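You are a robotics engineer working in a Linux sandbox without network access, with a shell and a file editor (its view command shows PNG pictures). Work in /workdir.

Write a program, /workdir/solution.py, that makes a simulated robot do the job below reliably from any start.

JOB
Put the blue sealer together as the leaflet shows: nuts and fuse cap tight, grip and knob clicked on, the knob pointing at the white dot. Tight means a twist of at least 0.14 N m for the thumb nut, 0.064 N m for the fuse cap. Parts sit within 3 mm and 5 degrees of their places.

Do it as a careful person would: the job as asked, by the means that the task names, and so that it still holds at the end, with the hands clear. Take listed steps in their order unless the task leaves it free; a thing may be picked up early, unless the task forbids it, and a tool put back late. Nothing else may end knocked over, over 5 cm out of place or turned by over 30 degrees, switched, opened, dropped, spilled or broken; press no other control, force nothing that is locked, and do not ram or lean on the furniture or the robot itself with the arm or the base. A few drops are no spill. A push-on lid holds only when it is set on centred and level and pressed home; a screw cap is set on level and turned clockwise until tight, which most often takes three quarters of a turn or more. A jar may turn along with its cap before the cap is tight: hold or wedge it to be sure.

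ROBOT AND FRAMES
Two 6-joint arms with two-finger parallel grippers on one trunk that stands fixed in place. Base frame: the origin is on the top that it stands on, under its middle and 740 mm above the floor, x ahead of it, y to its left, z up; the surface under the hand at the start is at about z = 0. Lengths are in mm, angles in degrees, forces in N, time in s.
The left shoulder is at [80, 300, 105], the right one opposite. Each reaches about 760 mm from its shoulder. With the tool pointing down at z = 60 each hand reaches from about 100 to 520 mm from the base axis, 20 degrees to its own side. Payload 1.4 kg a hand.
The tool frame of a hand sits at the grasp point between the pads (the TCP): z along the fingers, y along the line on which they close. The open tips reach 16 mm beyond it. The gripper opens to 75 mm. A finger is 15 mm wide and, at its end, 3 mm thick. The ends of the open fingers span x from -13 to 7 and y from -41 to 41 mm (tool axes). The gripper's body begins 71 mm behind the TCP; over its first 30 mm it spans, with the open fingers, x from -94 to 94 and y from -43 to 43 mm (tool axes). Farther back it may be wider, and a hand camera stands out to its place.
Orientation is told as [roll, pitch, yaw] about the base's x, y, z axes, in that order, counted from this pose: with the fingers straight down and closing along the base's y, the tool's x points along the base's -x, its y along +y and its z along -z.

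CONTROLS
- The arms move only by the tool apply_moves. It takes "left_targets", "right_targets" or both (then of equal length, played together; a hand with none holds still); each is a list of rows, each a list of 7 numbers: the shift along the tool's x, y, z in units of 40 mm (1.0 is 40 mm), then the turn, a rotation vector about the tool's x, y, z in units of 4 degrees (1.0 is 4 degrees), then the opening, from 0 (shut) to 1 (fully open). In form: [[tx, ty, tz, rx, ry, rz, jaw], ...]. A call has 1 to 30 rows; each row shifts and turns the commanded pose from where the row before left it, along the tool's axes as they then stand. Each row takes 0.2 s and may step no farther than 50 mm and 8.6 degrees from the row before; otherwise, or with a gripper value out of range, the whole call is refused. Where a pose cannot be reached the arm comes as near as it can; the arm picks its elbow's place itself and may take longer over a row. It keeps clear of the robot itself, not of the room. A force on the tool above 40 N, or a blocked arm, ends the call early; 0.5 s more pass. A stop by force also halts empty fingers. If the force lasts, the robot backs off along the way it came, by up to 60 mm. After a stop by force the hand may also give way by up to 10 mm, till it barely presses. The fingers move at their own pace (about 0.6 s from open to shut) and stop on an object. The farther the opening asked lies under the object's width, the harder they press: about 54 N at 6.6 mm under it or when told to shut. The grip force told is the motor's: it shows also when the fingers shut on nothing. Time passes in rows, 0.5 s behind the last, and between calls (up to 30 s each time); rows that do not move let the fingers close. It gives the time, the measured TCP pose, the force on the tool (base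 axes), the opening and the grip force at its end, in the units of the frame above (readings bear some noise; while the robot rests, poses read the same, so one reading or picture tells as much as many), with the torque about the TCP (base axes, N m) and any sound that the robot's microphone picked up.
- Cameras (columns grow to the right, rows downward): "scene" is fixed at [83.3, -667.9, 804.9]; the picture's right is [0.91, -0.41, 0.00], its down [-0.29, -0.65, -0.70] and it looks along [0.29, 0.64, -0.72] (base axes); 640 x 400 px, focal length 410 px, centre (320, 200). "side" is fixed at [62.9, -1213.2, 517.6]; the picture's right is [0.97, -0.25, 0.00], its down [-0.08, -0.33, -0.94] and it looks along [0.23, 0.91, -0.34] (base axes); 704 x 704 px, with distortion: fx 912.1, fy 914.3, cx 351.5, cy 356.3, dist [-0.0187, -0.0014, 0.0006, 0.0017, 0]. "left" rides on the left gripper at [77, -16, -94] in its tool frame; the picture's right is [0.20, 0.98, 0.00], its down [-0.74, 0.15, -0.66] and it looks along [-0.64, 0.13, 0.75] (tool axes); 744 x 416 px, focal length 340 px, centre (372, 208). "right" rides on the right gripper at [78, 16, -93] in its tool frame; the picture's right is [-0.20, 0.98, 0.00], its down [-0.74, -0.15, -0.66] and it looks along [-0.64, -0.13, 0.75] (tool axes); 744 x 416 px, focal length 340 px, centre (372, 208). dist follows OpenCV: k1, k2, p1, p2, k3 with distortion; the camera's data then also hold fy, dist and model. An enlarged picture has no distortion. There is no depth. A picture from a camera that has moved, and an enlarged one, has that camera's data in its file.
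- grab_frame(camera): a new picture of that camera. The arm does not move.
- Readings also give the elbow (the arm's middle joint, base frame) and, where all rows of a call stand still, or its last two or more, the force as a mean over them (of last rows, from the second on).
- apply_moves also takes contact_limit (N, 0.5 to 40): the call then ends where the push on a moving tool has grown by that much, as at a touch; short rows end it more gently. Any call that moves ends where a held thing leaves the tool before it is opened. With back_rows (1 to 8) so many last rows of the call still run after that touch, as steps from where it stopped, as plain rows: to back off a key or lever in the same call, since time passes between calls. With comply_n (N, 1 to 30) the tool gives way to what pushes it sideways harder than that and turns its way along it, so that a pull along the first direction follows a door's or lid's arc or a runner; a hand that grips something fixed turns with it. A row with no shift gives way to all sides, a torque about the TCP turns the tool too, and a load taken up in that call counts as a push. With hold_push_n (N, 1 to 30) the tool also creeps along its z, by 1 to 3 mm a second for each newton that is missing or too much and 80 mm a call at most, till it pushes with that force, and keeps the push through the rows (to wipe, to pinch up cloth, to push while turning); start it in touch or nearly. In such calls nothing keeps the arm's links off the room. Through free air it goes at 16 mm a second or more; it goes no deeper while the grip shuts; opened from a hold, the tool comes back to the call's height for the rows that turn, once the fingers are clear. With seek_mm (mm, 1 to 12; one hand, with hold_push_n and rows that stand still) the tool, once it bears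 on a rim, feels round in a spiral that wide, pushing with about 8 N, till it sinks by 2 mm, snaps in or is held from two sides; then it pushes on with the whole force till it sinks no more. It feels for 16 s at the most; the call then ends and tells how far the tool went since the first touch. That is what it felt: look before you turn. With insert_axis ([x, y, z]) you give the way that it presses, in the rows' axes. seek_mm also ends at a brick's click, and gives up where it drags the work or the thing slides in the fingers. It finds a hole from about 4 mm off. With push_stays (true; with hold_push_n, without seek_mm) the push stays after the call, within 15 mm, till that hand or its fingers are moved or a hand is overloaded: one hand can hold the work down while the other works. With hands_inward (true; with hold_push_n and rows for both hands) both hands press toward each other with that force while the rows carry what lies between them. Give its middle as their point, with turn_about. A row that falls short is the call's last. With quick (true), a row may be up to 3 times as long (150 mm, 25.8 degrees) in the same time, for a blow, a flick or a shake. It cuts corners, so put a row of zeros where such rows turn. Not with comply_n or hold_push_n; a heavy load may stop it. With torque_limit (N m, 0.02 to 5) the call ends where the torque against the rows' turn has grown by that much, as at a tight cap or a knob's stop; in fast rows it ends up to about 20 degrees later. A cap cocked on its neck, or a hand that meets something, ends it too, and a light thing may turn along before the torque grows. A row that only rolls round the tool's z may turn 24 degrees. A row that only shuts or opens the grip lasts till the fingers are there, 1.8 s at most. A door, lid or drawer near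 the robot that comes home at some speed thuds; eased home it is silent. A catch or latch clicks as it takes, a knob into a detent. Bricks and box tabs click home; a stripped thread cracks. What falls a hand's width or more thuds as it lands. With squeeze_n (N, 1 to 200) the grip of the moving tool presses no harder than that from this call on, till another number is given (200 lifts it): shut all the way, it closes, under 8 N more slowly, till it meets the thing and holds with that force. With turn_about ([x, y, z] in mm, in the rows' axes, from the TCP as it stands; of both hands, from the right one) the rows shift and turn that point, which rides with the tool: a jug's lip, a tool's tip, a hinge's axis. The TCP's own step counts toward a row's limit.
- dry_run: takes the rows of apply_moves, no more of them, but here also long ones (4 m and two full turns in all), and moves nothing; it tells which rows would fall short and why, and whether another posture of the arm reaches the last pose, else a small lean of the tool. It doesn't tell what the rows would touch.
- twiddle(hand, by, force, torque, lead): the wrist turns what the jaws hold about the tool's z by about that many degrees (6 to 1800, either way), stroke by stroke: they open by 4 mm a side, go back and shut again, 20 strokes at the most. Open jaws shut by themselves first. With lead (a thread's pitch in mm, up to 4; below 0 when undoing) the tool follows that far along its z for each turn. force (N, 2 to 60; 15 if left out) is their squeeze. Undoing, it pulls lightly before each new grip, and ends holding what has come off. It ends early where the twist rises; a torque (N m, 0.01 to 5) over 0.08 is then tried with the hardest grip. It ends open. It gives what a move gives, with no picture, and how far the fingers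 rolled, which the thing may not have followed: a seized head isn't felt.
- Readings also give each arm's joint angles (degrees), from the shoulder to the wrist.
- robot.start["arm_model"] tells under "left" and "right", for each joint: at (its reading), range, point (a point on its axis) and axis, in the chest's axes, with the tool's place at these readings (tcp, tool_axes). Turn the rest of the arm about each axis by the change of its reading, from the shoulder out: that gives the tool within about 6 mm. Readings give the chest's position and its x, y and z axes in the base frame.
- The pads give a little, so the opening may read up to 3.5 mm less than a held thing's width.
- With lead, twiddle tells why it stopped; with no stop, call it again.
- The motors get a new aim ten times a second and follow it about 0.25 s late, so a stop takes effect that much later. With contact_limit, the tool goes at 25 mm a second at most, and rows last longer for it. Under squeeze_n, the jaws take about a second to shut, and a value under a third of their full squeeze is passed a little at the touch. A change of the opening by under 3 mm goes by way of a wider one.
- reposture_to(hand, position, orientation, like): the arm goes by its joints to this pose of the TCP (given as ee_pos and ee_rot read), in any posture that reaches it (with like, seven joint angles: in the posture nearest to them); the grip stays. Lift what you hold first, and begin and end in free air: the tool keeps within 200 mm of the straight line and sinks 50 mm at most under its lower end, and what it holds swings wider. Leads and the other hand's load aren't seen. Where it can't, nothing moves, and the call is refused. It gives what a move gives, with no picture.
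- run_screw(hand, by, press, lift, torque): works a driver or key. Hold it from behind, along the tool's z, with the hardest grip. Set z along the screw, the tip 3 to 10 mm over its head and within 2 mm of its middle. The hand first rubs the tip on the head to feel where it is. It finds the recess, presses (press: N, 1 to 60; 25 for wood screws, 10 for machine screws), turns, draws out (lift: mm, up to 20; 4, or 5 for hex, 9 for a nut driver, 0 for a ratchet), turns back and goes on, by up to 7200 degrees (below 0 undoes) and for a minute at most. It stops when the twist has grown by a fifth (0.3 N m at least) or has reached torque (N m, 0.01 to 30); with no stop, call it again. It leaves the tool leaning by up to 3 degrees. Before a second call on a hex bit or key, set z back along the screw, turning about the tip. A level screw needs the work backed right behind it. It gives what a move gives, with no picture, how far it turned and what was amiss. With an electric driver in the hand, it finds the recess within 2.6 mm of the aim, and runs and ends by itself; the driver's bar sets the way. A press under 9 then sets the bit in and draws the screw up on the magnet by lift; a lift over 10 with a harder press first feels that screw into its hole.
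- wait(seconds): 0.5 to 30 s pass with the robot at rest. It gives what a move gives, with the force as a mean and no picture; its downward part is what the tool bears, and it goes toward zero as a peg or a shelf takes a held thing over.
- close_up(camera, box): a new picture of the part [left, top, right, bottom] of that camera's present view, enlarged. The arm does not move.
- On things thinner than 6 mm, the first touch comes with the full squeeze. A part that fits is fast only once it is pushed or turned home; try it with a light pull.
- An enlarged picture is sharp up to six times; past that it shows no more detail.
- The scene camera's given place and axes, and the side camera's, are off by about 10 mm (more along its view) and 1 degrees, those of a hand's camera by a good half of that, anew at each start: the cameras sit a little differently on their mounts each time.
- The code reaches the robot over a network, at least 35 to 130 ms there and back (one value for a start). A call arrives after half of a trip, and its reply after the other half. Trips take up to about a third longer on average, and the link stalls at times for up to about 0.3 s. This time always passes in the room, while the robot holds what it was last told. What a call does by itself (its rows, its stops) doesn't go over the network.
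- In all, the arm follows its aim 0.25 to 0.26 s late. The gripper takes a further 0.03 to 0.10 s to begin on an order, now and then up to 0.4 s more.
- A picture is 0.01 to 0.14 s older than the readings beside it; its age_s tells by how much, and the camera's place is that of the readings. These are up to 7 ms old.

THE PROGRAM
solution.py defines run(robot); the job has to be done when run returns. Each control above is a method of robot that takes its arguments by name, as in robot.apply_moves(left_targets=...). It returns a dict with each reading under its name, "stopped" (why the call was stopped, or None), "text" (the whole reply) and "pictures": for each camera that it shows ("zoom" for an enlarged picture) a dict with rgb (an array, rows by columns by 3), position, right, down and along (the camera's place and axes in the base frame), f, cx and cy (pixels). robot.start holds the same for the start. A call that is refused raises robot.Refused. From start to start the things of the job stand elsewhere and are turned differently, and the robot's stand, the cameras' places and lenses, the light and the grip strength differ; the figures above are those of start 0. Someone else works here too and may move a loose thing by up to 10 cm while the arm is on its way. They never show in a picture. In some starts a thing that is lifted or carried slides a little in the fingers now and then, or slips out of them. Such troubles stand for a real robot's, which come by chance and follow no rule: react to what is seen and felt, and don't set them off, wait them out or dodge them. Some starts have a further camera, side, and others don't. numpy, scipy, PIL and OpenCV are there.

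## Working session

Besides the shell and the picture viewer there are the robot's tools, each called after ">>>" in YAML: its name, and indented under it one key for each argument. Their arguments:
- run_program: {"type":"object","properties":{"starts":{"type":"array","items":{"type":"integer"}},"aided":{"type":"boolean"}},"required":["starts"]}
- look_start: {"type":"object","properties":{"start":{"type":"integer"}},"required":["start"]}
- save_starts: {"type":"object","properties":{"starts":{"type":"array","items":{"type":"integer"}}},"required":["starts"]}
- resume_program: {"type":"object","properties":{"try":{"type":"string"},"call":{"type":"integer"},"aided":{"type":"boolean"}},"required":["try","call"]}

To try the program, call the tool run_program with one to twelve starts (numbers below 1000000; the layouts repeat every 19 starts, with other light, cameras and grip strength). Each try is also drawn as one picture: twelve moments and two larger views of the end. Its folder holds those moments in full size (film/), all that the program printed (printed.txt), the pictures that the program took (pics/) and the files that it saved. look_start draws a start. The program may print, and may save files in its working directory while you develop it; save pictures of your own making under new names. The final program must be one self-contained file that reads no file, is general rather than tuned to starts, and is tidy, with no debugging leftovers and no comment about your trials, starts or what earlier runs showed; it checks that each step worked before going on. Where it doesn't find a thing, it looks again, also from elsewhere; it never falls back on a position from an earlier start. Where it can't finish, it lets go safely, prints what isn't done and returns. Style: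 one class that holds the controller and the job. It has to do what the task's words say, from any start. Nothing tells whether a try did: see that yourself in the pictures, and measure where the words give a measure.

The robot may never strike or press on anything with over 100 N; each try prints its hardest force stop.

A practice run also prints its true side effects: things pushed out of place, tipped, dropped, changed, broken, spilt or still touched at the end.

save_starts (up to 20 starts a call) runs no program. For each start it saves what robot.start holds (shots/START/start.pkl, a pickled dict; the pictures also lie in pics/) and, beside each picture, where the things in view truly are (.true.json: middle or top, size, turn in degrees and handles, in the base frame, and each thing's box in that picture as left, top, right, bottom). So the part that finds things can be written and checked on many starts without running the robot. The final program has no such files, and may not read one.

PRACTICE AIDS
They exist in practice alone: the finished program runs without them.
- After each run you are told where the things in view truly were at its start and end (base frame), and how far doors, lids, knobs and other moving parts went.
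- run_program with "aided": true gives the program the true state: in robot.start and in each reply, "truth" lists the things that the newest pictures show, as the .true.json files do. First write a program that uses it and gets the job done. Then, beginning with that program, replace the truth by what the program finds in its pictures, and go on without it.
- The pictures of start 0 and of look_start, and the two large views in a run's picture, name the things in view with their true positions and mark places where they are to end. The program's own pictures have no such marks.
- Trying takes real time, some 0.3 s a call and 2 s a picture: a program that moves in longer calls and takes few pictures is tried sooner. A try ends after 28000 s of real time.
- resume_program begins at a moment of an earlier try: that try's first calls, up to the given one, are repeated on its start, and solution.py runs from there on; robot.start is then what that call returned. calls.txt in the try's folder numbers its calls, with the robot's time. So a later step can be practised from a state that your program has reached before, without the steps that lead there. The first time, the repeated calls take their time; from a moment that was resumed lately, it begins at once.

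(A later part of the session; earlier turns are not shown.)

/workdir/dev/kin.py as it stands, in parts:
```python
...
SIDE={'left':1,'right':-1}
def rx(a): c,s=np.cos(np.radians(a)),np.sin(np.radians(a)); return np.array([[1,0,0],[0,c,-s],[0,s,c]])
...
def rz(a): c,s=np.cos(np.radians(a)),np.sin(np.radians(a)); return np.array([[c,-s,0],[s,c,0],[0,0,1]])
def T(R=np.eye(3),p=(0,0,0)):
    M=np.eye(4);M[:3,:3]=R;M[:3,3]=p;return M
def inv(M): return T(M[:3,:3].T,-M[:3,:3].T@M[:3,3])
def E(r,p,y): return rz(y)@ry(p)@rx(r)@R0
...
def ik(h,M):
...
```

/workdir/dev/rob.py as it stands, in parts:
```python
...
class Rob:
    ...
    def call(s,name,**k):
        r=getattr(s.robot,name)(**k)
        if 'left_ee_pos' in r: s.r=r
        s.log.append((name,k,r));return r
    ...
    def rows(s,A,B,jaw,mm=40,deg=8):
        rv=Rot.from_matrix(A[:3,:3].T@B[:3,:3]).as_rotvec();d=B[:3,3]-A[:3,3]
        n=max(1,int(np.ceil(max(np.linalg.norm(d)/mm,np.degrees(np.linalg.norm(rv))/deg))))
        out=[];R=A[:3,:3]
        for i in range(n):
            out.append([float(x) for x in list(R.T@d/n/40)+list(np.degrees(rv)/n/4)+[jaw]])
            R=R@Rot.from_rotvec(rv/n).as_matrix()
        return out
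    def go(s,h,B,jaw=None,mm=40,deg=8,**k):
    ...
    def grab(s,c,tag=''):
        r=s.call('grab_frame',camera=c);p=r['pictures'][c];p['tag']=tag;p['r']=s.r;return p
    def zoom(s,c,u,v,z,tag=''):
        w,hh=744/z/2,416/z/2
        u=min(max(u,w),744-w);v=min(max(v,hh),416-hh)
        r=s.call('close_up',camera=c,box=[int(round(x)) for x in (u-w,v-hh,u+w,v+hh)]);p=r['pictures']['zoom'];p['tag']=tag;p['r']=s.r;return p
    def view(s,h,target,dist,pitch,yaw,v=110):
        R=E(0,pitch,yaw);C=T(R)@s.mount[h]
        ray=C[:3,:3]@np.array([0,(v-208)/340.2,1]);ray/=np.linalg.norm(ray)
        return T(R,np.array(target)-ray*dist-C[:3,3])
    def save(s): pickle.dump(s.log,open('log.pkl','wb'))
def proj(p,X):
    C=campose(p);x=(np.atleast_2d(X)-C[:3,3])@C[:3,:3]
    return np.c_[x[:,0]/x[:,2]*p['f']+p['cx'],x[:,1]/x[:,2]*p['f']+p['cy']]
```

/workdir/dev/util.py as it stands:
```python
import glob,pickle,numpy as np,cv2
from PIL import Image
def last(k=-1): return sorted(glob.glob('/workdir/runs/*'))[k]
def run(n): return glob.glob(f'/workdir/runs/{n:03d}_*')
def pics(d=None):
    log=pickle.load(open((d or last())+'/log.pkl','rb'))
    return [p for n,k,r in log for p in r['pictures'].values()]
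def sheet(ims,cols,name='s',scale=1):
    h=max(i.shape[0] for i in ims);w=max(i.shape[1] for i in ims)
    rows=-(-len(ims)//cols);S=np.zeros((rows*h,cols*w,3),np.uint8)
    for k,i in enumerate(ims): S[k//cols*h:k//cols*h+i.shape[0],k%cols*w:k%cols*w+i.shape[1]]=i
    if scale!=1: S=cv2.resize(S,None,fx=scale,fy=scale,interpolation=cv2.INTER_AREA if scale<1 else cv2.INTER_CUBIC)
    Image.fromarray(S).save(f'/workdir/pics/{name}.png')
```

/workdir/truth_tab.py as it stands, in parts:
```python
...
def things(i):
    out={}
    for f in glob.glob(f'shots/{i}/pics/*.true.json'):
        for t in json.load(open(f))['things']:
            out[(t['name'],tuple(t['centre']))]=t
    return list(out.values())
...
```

View /workdir/pics/s.png

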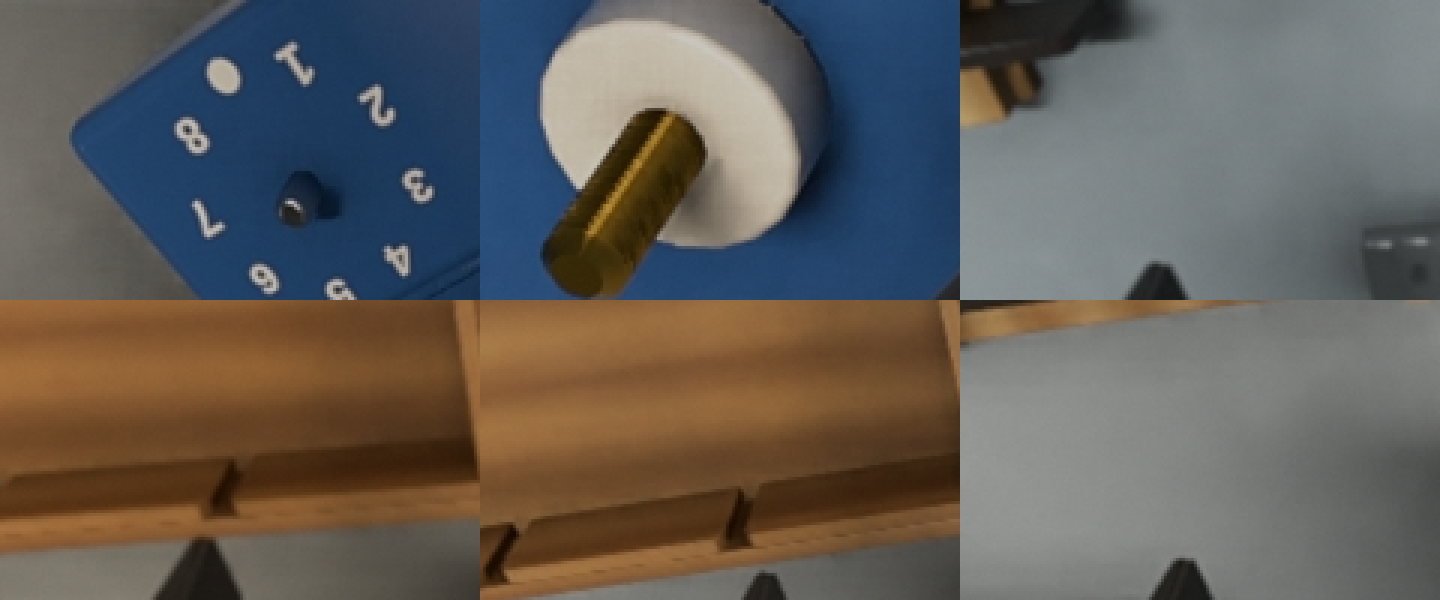

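View /workdir/pics/s2.png

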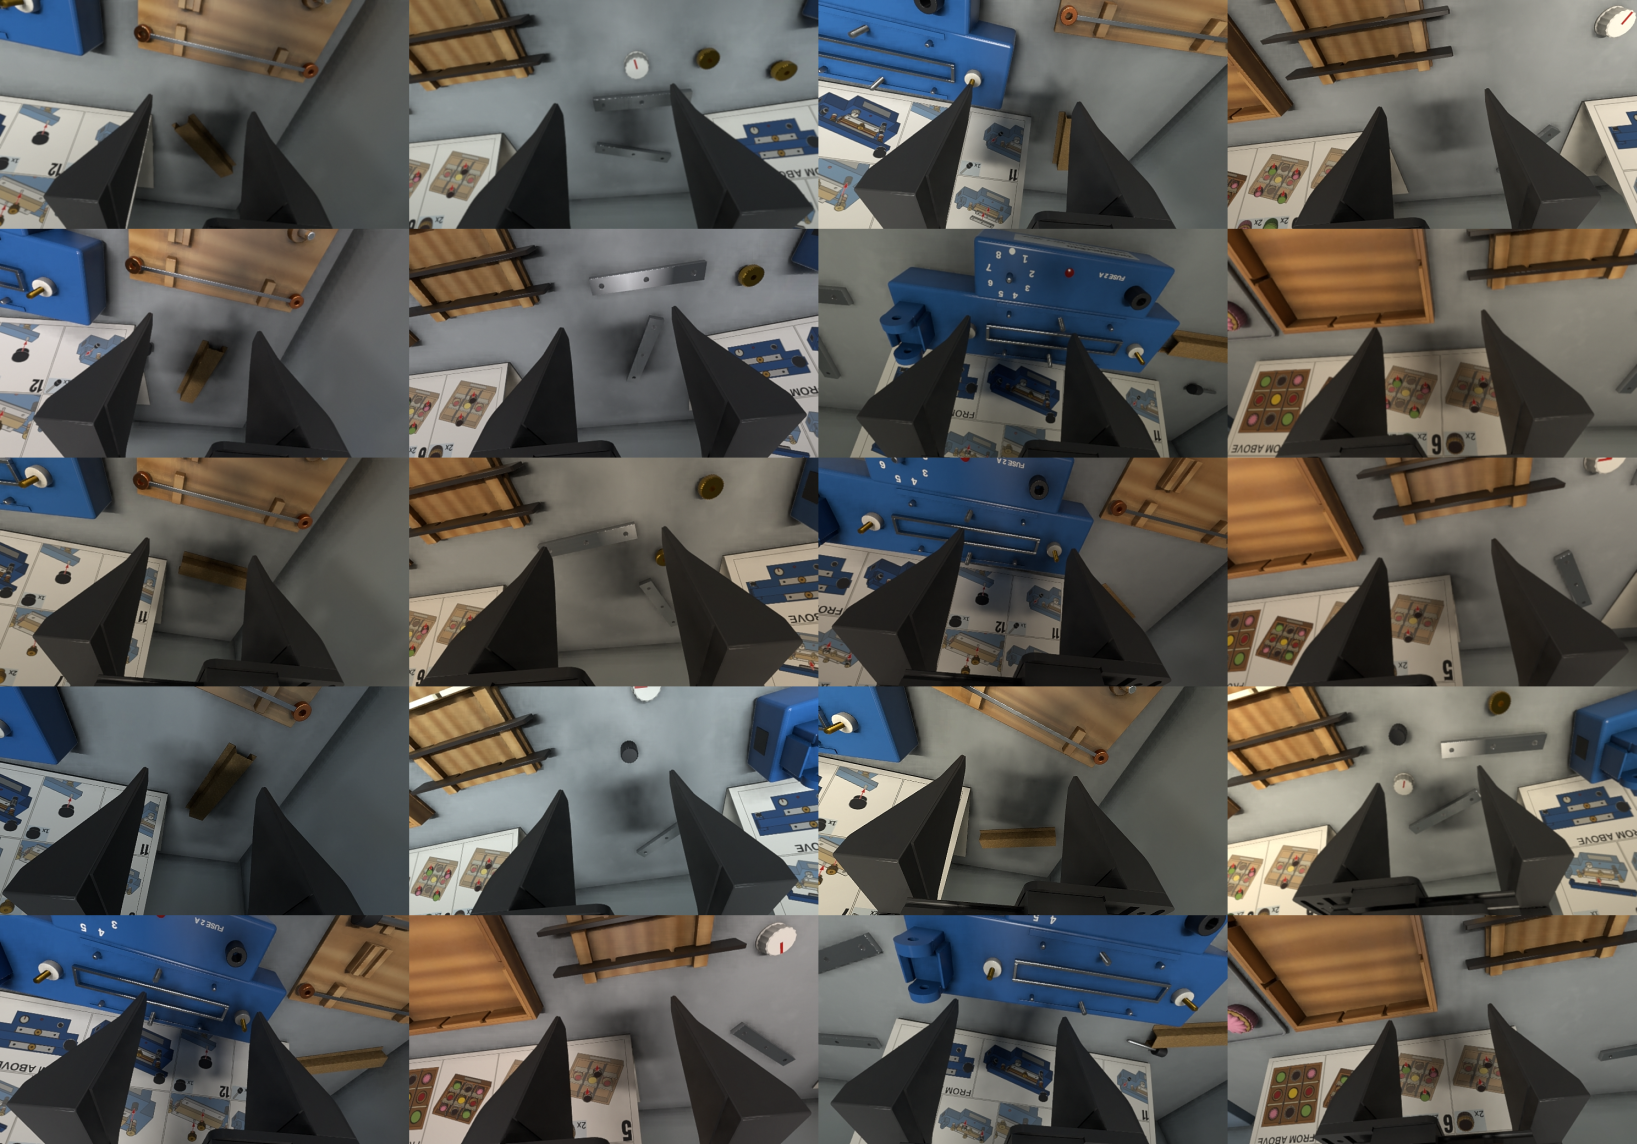

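```bash
cd /workdir/dev; cat > vis.py <<'E'
import cv2
import numpy as np
from scipy.spatial import ConvexHull
from scipy.spatial.transform import Rotation as Rot
from kin import T, inv, rx, ry, rz


def apply(pose, points):
    return np.asarray(points, float) @ pose[:3, :3].T + pose[:3, 3]


def unit(v):
    return v / np.maximum(np.linalg.norm(v, axis=-1, keepdims=True), 1e-9)


def nudge(step):
    """A small motion, given as shift (mm) and rotation vector (degrees)."""
    return T(Rot.from_rotvec(step[3:], degrees=True).as_matrix(), step[:3])


def step_of(pose):
    return np.r_[pose[:3, 3], Rot.from_matrix(pose[:3, :3]).as_rotvec(degrees=True)]


# What makes each material stand out: weights on the logarithms of red, green and blue.
TINTS = {
    "blue": (-1, 0, 1), "brass": (0.5, 0.5, -1), "red": (1, -0.5, -0.5),
    "black": (-0.4, -0.4, -0.2), "white": (0.6, 0.4, 0), "unblue": (1, 0, -1), "any": (0, 0, 0),
}


class Solid:
    """A convex body: the hull of its corners, grown by `soft`. Without a tint it only hides things."""

    def __init__(self, corners, tint=None, soft=0.0, creases=False, weight=1.0):
        corners = np.asarray(corners, float)
        hull = ConvexHull(corners)
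        self.tint, self.soft, self.creases, self.weight = tint, soft, creases, weight
        self.planes = np.unique(hull.equations.round(5), axis=0) - [0, 0, 0, soft]
        self.middle = (corners.min(0) + corners.max(0)) / 2
        self.radius = np.linalg.norm(corners - self.middle, axis=1).max() + 2 * soft
        pieces = []
        for i, face in enumerate(hull.simplices):
            for k, j in enumerate(hull.neighbors[i]):
                one, other = hull.equations[i, :3], hull.equations[j, :3]
                if j > i and one @ other < 0.99999:
                    a, b = corners[np.delete(face, k)]
                    cuts = np.linspace(a, b, int(np.linalg.norm(b - a) / 8) + 2)
                    pieces += [(p, q, one, other) for p, q in zip(cuts, cuts[1:])]
        self.starts, self.ends, self.one, self.other = np.array(pieces).transpose(1, 0, 2)

    def outline(self, eye, f, spacing):
        """Points on the edges seen from `eye`, about `spacing` pixels apart, and their outward normals."""
        rays = self.starts - eye
        first, second = (self.one * rays).sum(1) < 0, (self.other * rays).sum(1) < 0
        rim = first != second
        sharp = first & second & ((self.one * self.other).sum(1) < 0.5) & self.creases
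        keep = np.flatnonzero(rim | sharp)
        along = self.ends[keep] - self.starts[keep]
        across = np.cross(along, unit(rays[keep]))
        length = np.linalg.norm(across, axis=1) * f / np.linalg.norm(rays[keep], axis=1)
        total = np.r_[0, np.cumsum(length)]
        marks = np.arange(spacing / 2, total[-1], spacing)
        i = np.searchsorted(total, marks) - 1
        outward = unit(across[i])
        outward *= np.sign((outward * (self.one + self.other)[keep][i]).sum(1))[:, None]
        points = self.starts[keep][i] + along[i] * ((marks - total[i]) / length[i])[:, None]
        return points + self.soft * outward * rim[keep][i, None], outward, rim[keep][i]

    def hides(self, eye, points, margin=0.0):
        rays = points - eye
        far = np.linalg.norm(rays, axis=1)
        rays = rays / far[:, None]
        hit = np.linalg.norm(np.cross(rays, self.middle - eye), axis=1) < self.radius + 2 * margin
        near = np.flatnonzero(hit)
        slope = rays[near] @ self.planes[:, :3].T
        cut = (margin - self.planes[:, :3] @ eye - self.planes[:, 3]) / np.where(abs(slope) < 1e-9, 1e-9, slope)
        enter = np.where(slope < 0, cut, 0).max(1)
        leave = np.where(slope >= 0, cut, np.inf).min(1)
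        hit[near] = (enter < leave) & (enter < far[near] - 0.4) & (leave > 0)
        return hit


def box(x, y, z, tint=None, soft=0.0, **more):
    spans = [(lo + soft, hi - soft) for lo, hi in (x, y, z)]
    return Solid([(a, b, c) for a in spans[0] for b in spans[1] for c in spans[2]], tint, soft, **more)


def lathe(at, profile, tint=None, axis=2, sides=36, **more):
    """A round body about the line through `at`; the profile lists (radius, height)."""
    angles = np.arange(sides) * 2 * np.pi / sides
    corners = [(r * np.cos(a), r * np.sin(a), h) for r, h in profile for a in angles]
    return Solid(np.roll(corners, axis - 2, axis=1) + at, tint, **more)


def rod(at, radius, lo, hi, tint=None, bevel=0.0, **more):
    top = [(radius, hi - bevel), (radius - bevel, hi)] if bevel else [(radius, hi)]
    return lathe(at, [(radius, lo)] + top, tint, **more)


def disc(at, radius, tint="any", **more):
    """A round mark or a hole's mouth on a face."""
    return rod(at, radius, -0.02, 0.02, tint, **more)


class View:
    """One picture, the camera's pose, and the bodies (solids, pose, margin) that may block the sight."""

    def __init__(self, picture, camera, blockers=()):
        self.rgb = np.asarray(picture["rgb"], np.float32)
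        self.f, self.centre = picture["f"], np.array([picture["cx"], picture["cy"]]) - 0.5
        self.camera, self.blockers = camera, list(blockers)
        self.size = np.array(self.rgb.shape[1::-1])

    def project(self, points):
        p = apply(inv(self.camera), points)
        return p[..., :2] / np.maximum(p[..., 2:], 1e-3) * self.f + self.centre

    def ray(self, pixels):
        p = (np.asarray(pixels, float) - self.centre) / self.f
        return np.concatenate([p, np.ones_like(p[..., :1])], -1) @ self.camera[:3, :3].T

    def on_level(self, pixels, z):
        rays = self.ray(pixels)
        return self.camera[:3, 3] + rays * (z - self.camera[2, 3]) / np.minimum(rays[..., 2:], -1e-6)

    def shows(self, points, border=3):
        pixels = self.project(points)
        seen = ((pixels > border) & (pixels < self.size - 1 - border)).all(1)
        for solids, pose, margin in self.blockers:
            back = inv(pose)
            eye, local = apply(back, self.camera[:3, 3]), apply(back, points)
            for solid in solids:
                seen[seen] = ~solid.hides(eye, local[seen], margin)
        return seen

    def sample(self, pixels):
        grid = np.asarray(pixels, np.float32)
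        return cv2.remap(self.rgb, grid[..., 0], grid[..., 1], cv2.INTER_LINEAR, borderMode=cv2.BORDER_REPLICATE)


class Outline:
    """The edges of a model that a view should show, and the edges that it does show across them."""

    def __init__(self, view, solids, pose, reach, spacing=4.0):
        eye = apply(inv(pose), view.camera[:3, 3])
        found = [(i, *s.outline(eye, view.f, spacing)) for i, s in enumerate(solids) if s.tint]
        owner = np.concatenate([np.full(len(f[1]), f[0]) for f in found])
        points, outward, rim = (np.concatenate([f[k] for f in found]) for k in (1, 2, 3))
        seen = view.shows(apply(pose, points))
        for i, solid in enumerate(solids):
            test = seen & (owner != i)
            seen[test] = ~solid.hides(eye, points[test])
        self.view, self.points, self.owner = view, points[seen], owner[seen]
        self.pixels = view.project(apply(pose, self.points))
        local = inv(view.camera)[:3, :3] @ pose[:3, :3]
        self.normals = unit((outward[seen] @ local.T)[:, :2])
        self.weights = np.array([s.weight for s in solids])[self.owner]
        self.offsets = self.strength = np.zeros((0, 1))
        if seen.any():
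            tints = np.array([TINTS[s.tint or "any"] for s in solids])[self.owner] * rim[seen, None]
            self._search(int(np.ceil(reach)), tints)

    def _search(self, reach, tints):
        steps = np.arange(-reach - 3, reach + 4)
        lines = self.pixels[:, None] + steps[:, None] * self.normals[:, None]
        beside = self.normals[:, None, ::-1] * [1, -1]
        colour = sum(self.view.sample(lines + k * beside) for k in (-1.2, 0, 1.2)) / 3
        slope = np.linalg.norm(colour[:, 2:] - colour[:, :-2], axis=2)[:, 1:-1]
        before, peak, after = slope[:, :-2], slope[:, 1:-1], slope[:, 2:]
        contrast = (peak / (colour[:, 3:-3].mean(2) + 25)) ** 2
        self.strength = ((peak > before) & (peak >= after)) * contrast / (contrast + 0.12 ** 2)
        tint = np.einsum("nlc,nc->nl", np.log(colour + 8), tints)
        stands_out = np.clip((tint[:, :-6] - tint[:, 6:]) / 0.2, 0, 1)
        self.strength *= np.where(tints.any(1)[:, None], stands_out, 1)
        self.offsets = steps[3:-3] + np.clip((before - after) / np.minimum(2 * (before + after - 2 * peak), -1e-6), -0.5, 0.5)

    def match(self, pose, blur):
        """How far each point lies from its edge (pixels), how surely, and how that changes with the pose."""
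        local = inv(self.view.camera) @ pose
        p = apply(local, self.points)
        flat = p[:, :2] / p[:, 2:]
        moved = ((flat * self.view.f + self.view.centre - self.pixels) * self.normals).sum(1)
        gaps = self.offsets - moved[:, None]
        odds = self.strength * np.exp(-0.5 * (gaps / blur) ** 2)
        total = odds.sum(1)
        push = np.c_[self.normals, -(flat * self.normals).sum(1)] * self.view.f / p[:, 2:] @ local[:3, :3]
        change = np.c_[push, np.radians(np.cross(self.points, push))]
        return (odds * gaps).sum(1) / (total + 1e-9), total / (total + 0.2) * 1.2, change


def fit(views, solids, guess, slack, reach=6.0, start=None, spacing=4.0):
    """Fits a model's edges to pictures. `slack` is how far the guess may be off along and about its axes
    and `reach` how many pixels to search. Returns the pose and the share of its edges that were met."""
    pose = guess if start is None else start
    stiffness = np.diag(1 / np.square(slack))
    stages = [reach]
    while stages[-1] > 2.5:
        stages.append(max(stages[-1] / 2.5, 2.5))
    for stage in stages:
        outlines = [o for o in (Outline(v, solids, pose, 1.5 * stage, spacing) for v in views) if len(o.points)]
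        if not outlines:
            return guess, 0.0
        weights = np.concatenate([o.weights for o in outlines])
        for blur in np.geomspace(stage / 1.5, stage / 3.5, 6):
            gap, sure, change = (np.concatenate(x) for x in zip(*(o.match(pose, blur) for o in outlines)))
            trust = sure * weights / (blur ** 2 * 4)
            step = np.linalg.solve(change.T * trust @ change + stiffness,
                                   change.T @ (trust * gap) - stiffness @ step_of(inv(guess) @ pose))
            pose = pose @ nudge(step)
    return pose, float(sure @ weights / max(weights.sum(), 20))
E
cat >> util.py <<'E'
def overlay(view,items,scale=1,reach=3,gamma=0.75):
    from vis import Outline
    im=(255*(view.rgb/255)**gamma).astype(np.uint8)
    if scale!=1: im=cv2.resize(im,None,fx=scale,fy=scale,interpolation=cv2.INTER_CUBIC)
    for solids,pose in items:
        o=Outline(view,solids,pose,reach)
        if not len(o.points): continue
        g,s,_=o.match(pose,0.8)
        for p,w in zip(o.pixels,s):
            q=((p+.5)*scale-.5).round().astype(int)
            im[q[1]:q[1]+(2 if scale>1.5 else 1),q[0]:q[0]+2]=(0,255,0) if w>.5 else (255,0,0)
    return im
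E
cat > calib.py <<'E'
from vis import *
from scipy.spatial import cKDTree
def calibrate(make,par,free,groups,reach=(5,3,2.5),slack=(20,20,20,10,10,10),prior=2.0):
    """groups: list of [views,pose]; joint refinement of named parameters and poses"""
    par0=dict(par)
    for rc in reach:
        model=make(par);alts=[make({**par,k:par[k]+0.1}) for k in free]
        H=np.eye(len(free))/prior**2;b=np.array([par0[k]-par[k] for k in free])/prior**2;sc=[];keep=[]
        for g in groups:
            g[1],s=fit(g[0],model,g[1],slack,rc);sc.append(s);rows=[]
            for v in g[0]:
                o=Outline(v,model,g[1],rc*1.5)
                if not len(o.points): continue
                gap,sure,ch=o.match(g[1],rc/2.5);J=np.zeros((len(gap),len(free)));eye=apply(inv(g[1]),v.camera[:3,3])
                for k,alt in enumerate(alts):
                    for i in np.unique(o.owner):
                        a,m=alt[i],model[i]
                        if a.planes.shape==m.planes.shape and np.allclose(a.planes,m.planes) and a.soft==m.soft: continue
                        sel=o.owner==i;P=a.outline(eye,v.f,0.7)[0]
                        q=P[cKDTree(P).query(o.points[sel])[1]]
                        J[sel,k]=((v.project(apply(g[1],q))-o.pixels[sel])*o.normals[sel]).sum(1)/0.1
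                rows.append((gap,sure*o.weights/4,ch,J))
            gap,w,ch,J=(np.concatenate(x) for x in zip(*rows))
            A=np.linalg.inv(ch.T*w@ch+np.diag(1/np.square(slack)));Bm=J.T*w@ch
            H+=J.T*w@J-Bm@A@Bm.T;b+=J.T@(w*gap)-Bm@A@(ch.T@(w*gap));keep.append((A,Bm,ch.T@(w*gap)))
        d=np.linalg.solve(H,b)
        for g,(A,Bm,c) in zip(groups,keep): g[1]=g[1]@nudge(A@(c-Bm.T@d))
        for k,x in zip(free,d): par[k]+=x
    sd=np.sqrt(np.diag(np.linalg.inv(H)))
    print(' '.join(f'{k}={par[k]:.2f}({s:.2f})' for k,s in zip(free,sd)));print('scores',np.round(sc,2))
    return par
E
cat > cal_base.py <<'E'
from util import *; from calib import *
par=dict(x0=-127,x1=163,y0=-41,y1=41,zb=-44,soft=3,px0=-80,px1=82,py0=-88,pz=0,tx=92,ir=8,ih=7,sr=2.5,sh=24,my=26,mh=17,mr=2.5,dx=52,dy=26,dh=7,dr=2.5,fx=-59,fy=-62,fr=8,fh=15.5,fi=3.5,kx=54,ky=-63,kr=3,kh=12,dotx=54,doty=-82.5,dotr=2.6,lx=4,ly=-72,lr=3.6,
 cx=73.5,cy=10.5,cw=2.5,ch=4,hx=145,hz=30,hr=14,hy0=14,hy1=24,hh=3.5,ib=0.4,sb=0.7)
def make(p):
    globals().update(p)
    m=[box((x0,x1),(y0,y1),(zb,0),'blue',soft),box((px0,px1),(py0,y0+10),(zb,pz),'blue',soft)]
    for s in (-1,1):
        m+=[rod((s*tx,0,0),ir,0,ih,'white',ib),rod((s*tx,0,0),sr,ih,sh,'brass',sb),rod((0,s*my,0),mr,0,mh,'any',sb)]
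        m+=[rod((s*dx,t*dy,0),dr,0,dh,'any',1) for t in (-1,1)]
        m+=[box((-cx,cx),sorted((s*cy,s*(cy-cw))),(0,ch),'unblue',0.3),box(sorted((s*cx,s*(cx-cw))),(-cy,cy),(0,ch),'unblue',0.3)]
        a,b=sorted((s*hy0,s*hy1))
        m+=[rod((hx,0,hz),hr,a,b,'any',axis=1,creases=True),box((hx-hr+1,hx+hr-1),(a,b),(0,hz),None),disc((hx,a,hz),hh,axis=1),disc((hx,b,hz),hh,axis=1)]
        m+=[box(sorted((hx+s*13,hx+s*17)),(-hy0,hy0),(0,27))]
    m+=[rod((fx,fy,0),fr,pz,fh,'unblue',0.3),disc((fx,fy,fh),fi),rod((kx,ky,0),kr,pz,kh,'any',1),disc((dotx,doty,pz),dotr,'white'),disc((lx,ly,pz+.3),lr,'red')]
    return m
if __name__=='__main__':
    P=pics(run(5)[0]);cams=pickle.load(open('cams5.pkl','rb'))
    G=[[[View(p,np.eye(4)) for p in P[4*i:4*i+4]],inv(cams[i])] for i in range(6)]
    for g in G: g[1],_=fit(g[0][:1],make(par),g[1],(5,5,5,2,2,2),6)
    free=[k for k in par if k not in('tx','ib','sb')]
    calibrate(make,par,free,G,(12,9,6,5,4,3,3))
    pickle.dump((par,[g[1] for g in G]),open('base5.pkl','wb'))
    m=make(par);sheet([overlay(G[i][0][j],[(m,G[i][1])]) for i,j in ((0,0),(1,0),(0,1),(1,1),(0,3),(1,2))],2)
E
time python3 cal_base.py
```

```text
x0=-124.36(0.14) x1=164.24(0.17) y0=-40.70(0.08) y1=39.27(0.11) zb=-46.59(0.32) soft=4.37(0.24) px0=-84.44(0.14) px1=85.83(0.10) py0=-88.51(0.06) pz=-0.19(0.11) ir=7.96(0.03) ih=7.12(0.09) sr=2.35(0.03) sh=23.51(0.13) my=25.64(0.03) mh=18.18(0.11) mr=2.14(0.02) dx=51.90(0.03) dy=25.95(0.03) dh=5.94(0.09) dr=2.41(0.02) fx=-57.60(0.07) fy=-62.53(0.05) fr=7.90(0.03) fh=15.75(0.13) fi=3.76(0.04) kx=54.96(0.06) ky=-62.59(0.05) kr=2.92(0.03) kh=10.84(0.16) dotx=55.01(0.08) doty=-82.35(0.08) dotr=2.46(0.05) lx=5.05(0.06) ly=-72.51(0.06) lr=4.00(0.03) cx=73.08(0.03) cy=9.64(0.02) cw=1.44(0.03) ch=4.85(0.06) hx=144.78(0.09) hz=30.22(0.10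) hr=13.70(0.06) hy0=13.84(0.07) hy1=24.10(0.08) hh=2.47(0.10)
scores [0.65 0.67 0.73 0.86 0.7  0.88]
real	1m26.977s
user	1m30.698s
sys	0m1.430s
```

View /workdir/pics/s.png

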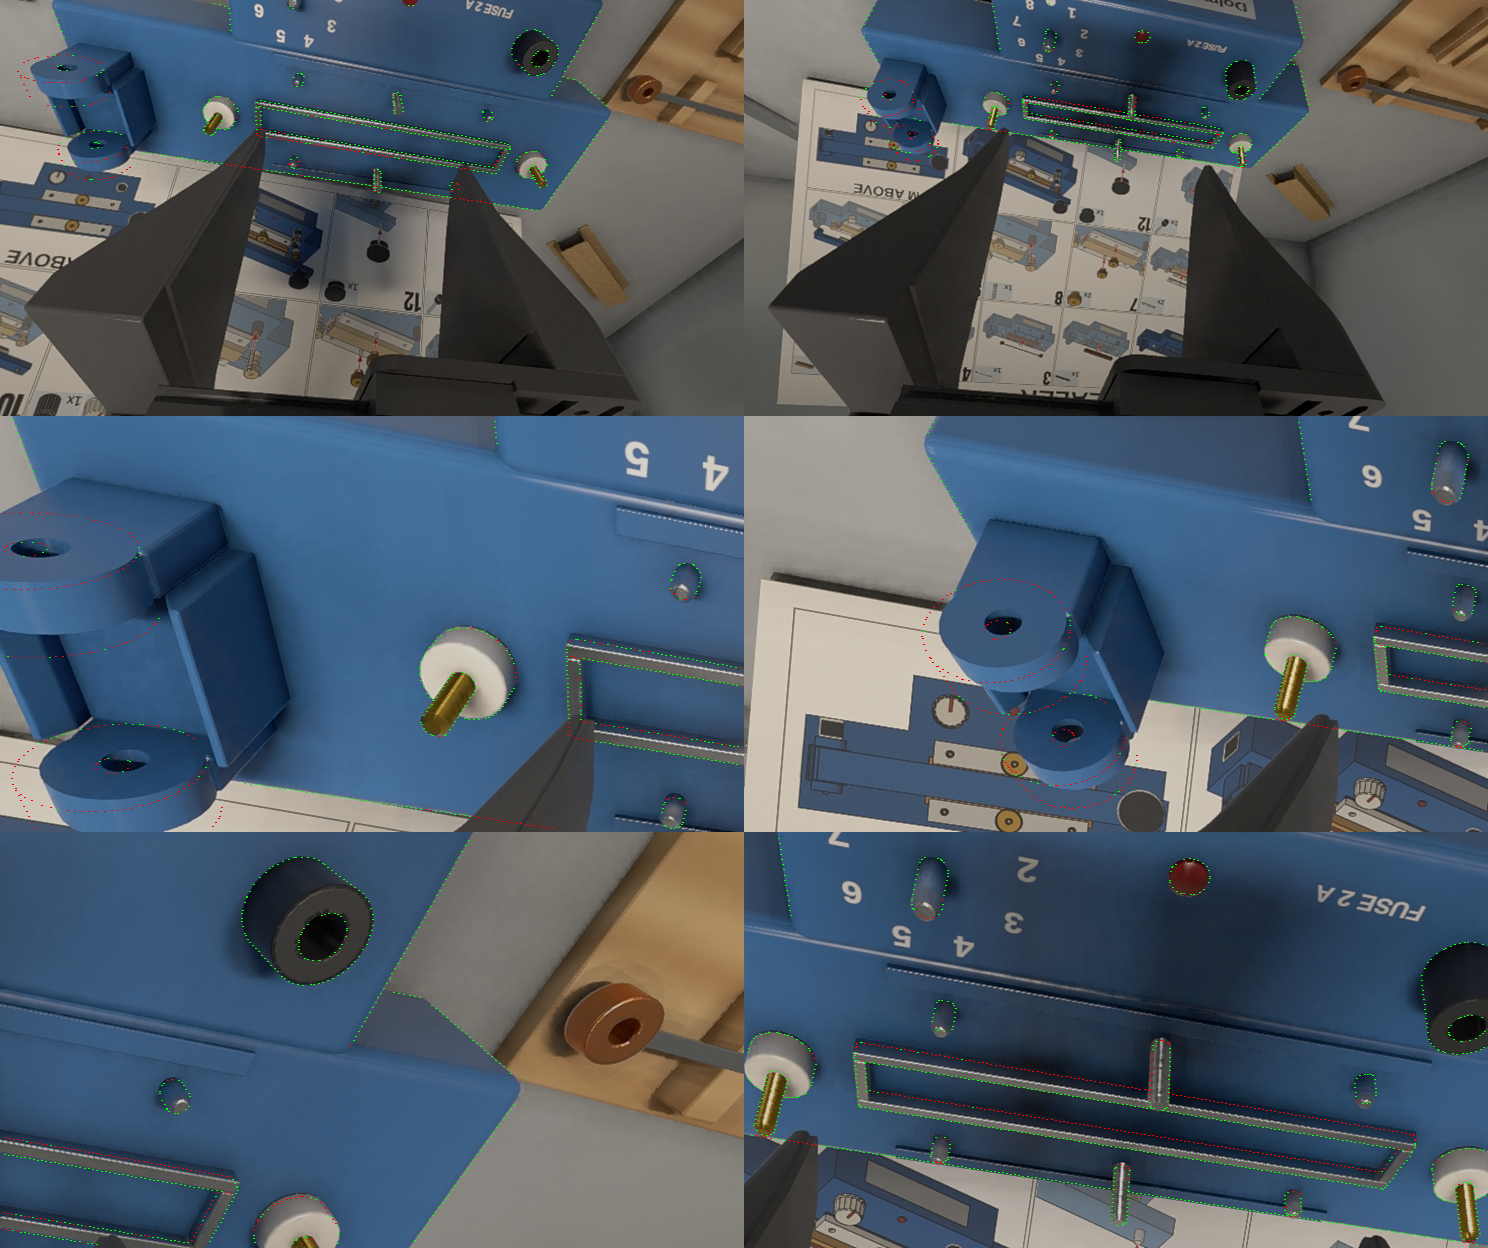

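```bash
cd /workdir; cat > solution.py <<'E'
import sys; sys.path.insert(0,'/workdir/dev')
from rob import *
B=T(rz(-92),(393,136,0))@T(p=(-20,24,46))
def plan(b,h):
    rng=np.random.default_rng(3);out=[]
    while len(out)<14:
        c=(B@[rng.uniform(-80,140),rng.uniform(-40,0),0,1])[:3]
        az=np.degrees(np.arctan2(c[1]-300*SIDE[h],c[0]-60))
        M=b.view(h,c,rng.uniform(150,230),rng.uniform(-35,5),az+rng.uniform(-75,75),v=110)
        M=M@T(rx(rng.uniform(-15,15)))
        cam=(M@b.mount[h])[:3,3]
        if margin(h,M)>4 and M[2,3]>125 and cam[2]>150 and cam[0]<420 and M[0,3]<420: out.append((ik(h,M)[5],M,c))
    return [o[1:] for o in sorted(out,key=lambda o:o[0])]
def run(robot):
    b=Rob(robot)
    for h in ('right','left'):
        b.go(h,T(E(0,-15,0),(330,300*SIDE[h]+(100 if h=='left' else 0),200)))
        for j in (1,.66,.33,0):
            b.go(h,b.pose(h),jaw=j);b.grab(h,'finger')
            if j==1: b.zoom(h,270,200,4,'finger');b.zoom(h,470,200,4,'finger')
            else: b.zoom(h,372,200,3,'finger')
        b.go(h,b.pose(h),jaw=1)
    for h in ('right','left'):
        for i,(M,c) in enumerate(plan(b,h)):
            b.go(h,M);p=b.grab(h,'base_'+h)
            if i%2==0:
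                for X in ((145,0,20),(-60,-30,0),(40,-40,0)):
                    u,v=proj(p,(B@[*X,1])[:3])[0]
                    if 0<u<744 and 0<v<300: b.zoom(h,u,v,2.8,'base_'+h)
        if h=='right': b.go(h,T(E(0,-15,0),(330,-300,200)))
    h='left'
    b.go(h,T(E(0,0,0),(400,200,105)),jaw=.3)
    for ax in (0,1,2):
        for d in (3,3,-1.5,-1.5,-1.5,-1.5,-3,3):
            row=[0]*6+[.3];row[ax]=d/40
            b.call('apply_moves',left_targets=[row]);b.grab(h,'hyst')
    b.save()
E
python3 - <<'E'
exec(open('solution.py').read())
class R: start=pickle.load(open('shots/1/start.pkl','rb'))
for h in SIDE: print([M[:3,3].round().tolist() for M,c in plan(Rob(R),h)])
E
```

```text
[[406.0, 125.0, 138.0], [406.0, 238.0, 149.0], [379.0, 247.0, 142.0], [409.0, 224.0, 152.0], [367.0, 276.0, 141.0], [380.0, 76.0, 128.0], [356.0, 184.0, 143.0], [371.0, 234.0, 142.0], [346.0, 59.0, 153.0], [365.0, 68.0, 147.0], [374.0, 87.0, 129.0], [381.0, 46.0, 125.0], [366.0, 144.0, 127.0], [346.0, 76.0, 132.0]]
[[367.0, 34.0, 128.0], [315.0, 123.0, 137.0], [347.0, 37.0, 133.0], [368.0, 49.0, 149.0], [358.0, 54.0, 131.0], [360.0, 64.0, 145.0], [347.0, 73.0, 131.0], [349.0, -9.0, 144.0], [365.0, -3.0, 150.0], [362.0, 19.0, 154.0], [367.0, 46.0, 144.0], [384.0, 22.0, 147.0], [370.0, 35.0, 142.0], [390.0, 44.0, 132.0]]
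```

>>> run_program:
  starts: [1]

```text
start 1: the program ran to its end; ended at 92 s after 176 calls; force stops 0; side effects: none; picture: runs/007_start1/film.png
truly, at the start (base frame, mm): sealer base middle [393.0, 136.0, 45.0], turned -92.0 degrees; insulating bar middle [271.0, 129.0, 7.0], turned 80.0 degrees; heating element middle [348.0, 419.0, 18.0], turned -86.0 degrees; strip cover middle [548.0, 400.0, 8.0], turned 13.0 degrees; clamp strip middle [130.0, -61.0, 4.0], turned -142.0 degrees; clamp strip middle [596.0, -160.0, 4.0], turned 144.0 degrees; fuse middle [279.0, 474.0, 24.0], turned 94.0 degrees; pressure arm middle [217.0, 239.0, 23.0], turned -89.0 degrees; hinge pin middle [126.0, 190.0, 7.0], turned 146.0 degrees; thumb nut middle [188.0, 52.0, 9.0], turned -95.0 degrees; thumb nut middle [325.0, -57.0, 9.0], turned -74.0 degrees; thumb nut middle [282.0, -23.0, 9.0], turned -2.0 degrees; thumb nut middle [282.0, -128.0, 9.0], turned 146.0 degrees; fuse cap middle [230.0, -84.0, 11.0], turned -79.0 degrees; timer knob middle [393.0, -100.0, 9.0], turned -116.0 degrees; palm grip middle [172.0, -175.0, 13.0], turned 179.0 degrees
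truly, at the end (base frame, mm): sealer base middle [393.0, 136.0, 45.0], turned -92.0 degrees; insulating bar middle [271.0, 129.0, 7.0], turned 80.0 degrees; heating element middle [348.0, 419.0, 18.0], turned -86.0 degrees; strip cover middle [548.0, 400.0, 8.0], turned 13.0 degrees; clamp strip middle [130.0, -61.0, 4.0], turned -142.0 degrees; clamp strip middle [596.0, -160.0, 4.0], turned 144.0 degrees; fuse middle [279.0, 474.0, 24.0], turned 94.0 degrees; pressure arm middle [217.0, 239.0, 23.0], turned -89.0 degrees; hinge pin middle [126.0, 190.0, 7.0], turned 146.0 degrees; thumb nut middle [188.0, 52.0, 9.0], turned -95.0 degrees; thumb nut middle [325.0, -57.0, 9.0], turned -74.0 degrees; thumb nut middle [282.0, -23.0, 9.0], turned -2.0 degrees; thumb nut middle [282.0, -128.0, 9.0], turned 146.0 degrees; fuse cap middle [230.0, -84.0, 11.0], turned -79.0 degrees; timer knob middle [393.0, -100.0, 9.0], turned -116.0 degrees; palm grip middle [172.0, -175.0, 13.0], turned 179.0 degrees
```

```bash
cd /workdir/dev; python3 -c "
from util import *
P=[p for p in pics() if p['tag']=='finger'];print([p['r']['left_grip_width'] for p in P[9:]])
g=lambda p:(255*(p['rgb']/255.)**0.6).astype(np.uint8)
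sheet([g(p) for p in P[9:]],3,'s',0.85)"
```

```text
[74.8, 74.8, 74.8, 50.0, 50.0, 24.7, 24.7, 0.0, 0.0]
```

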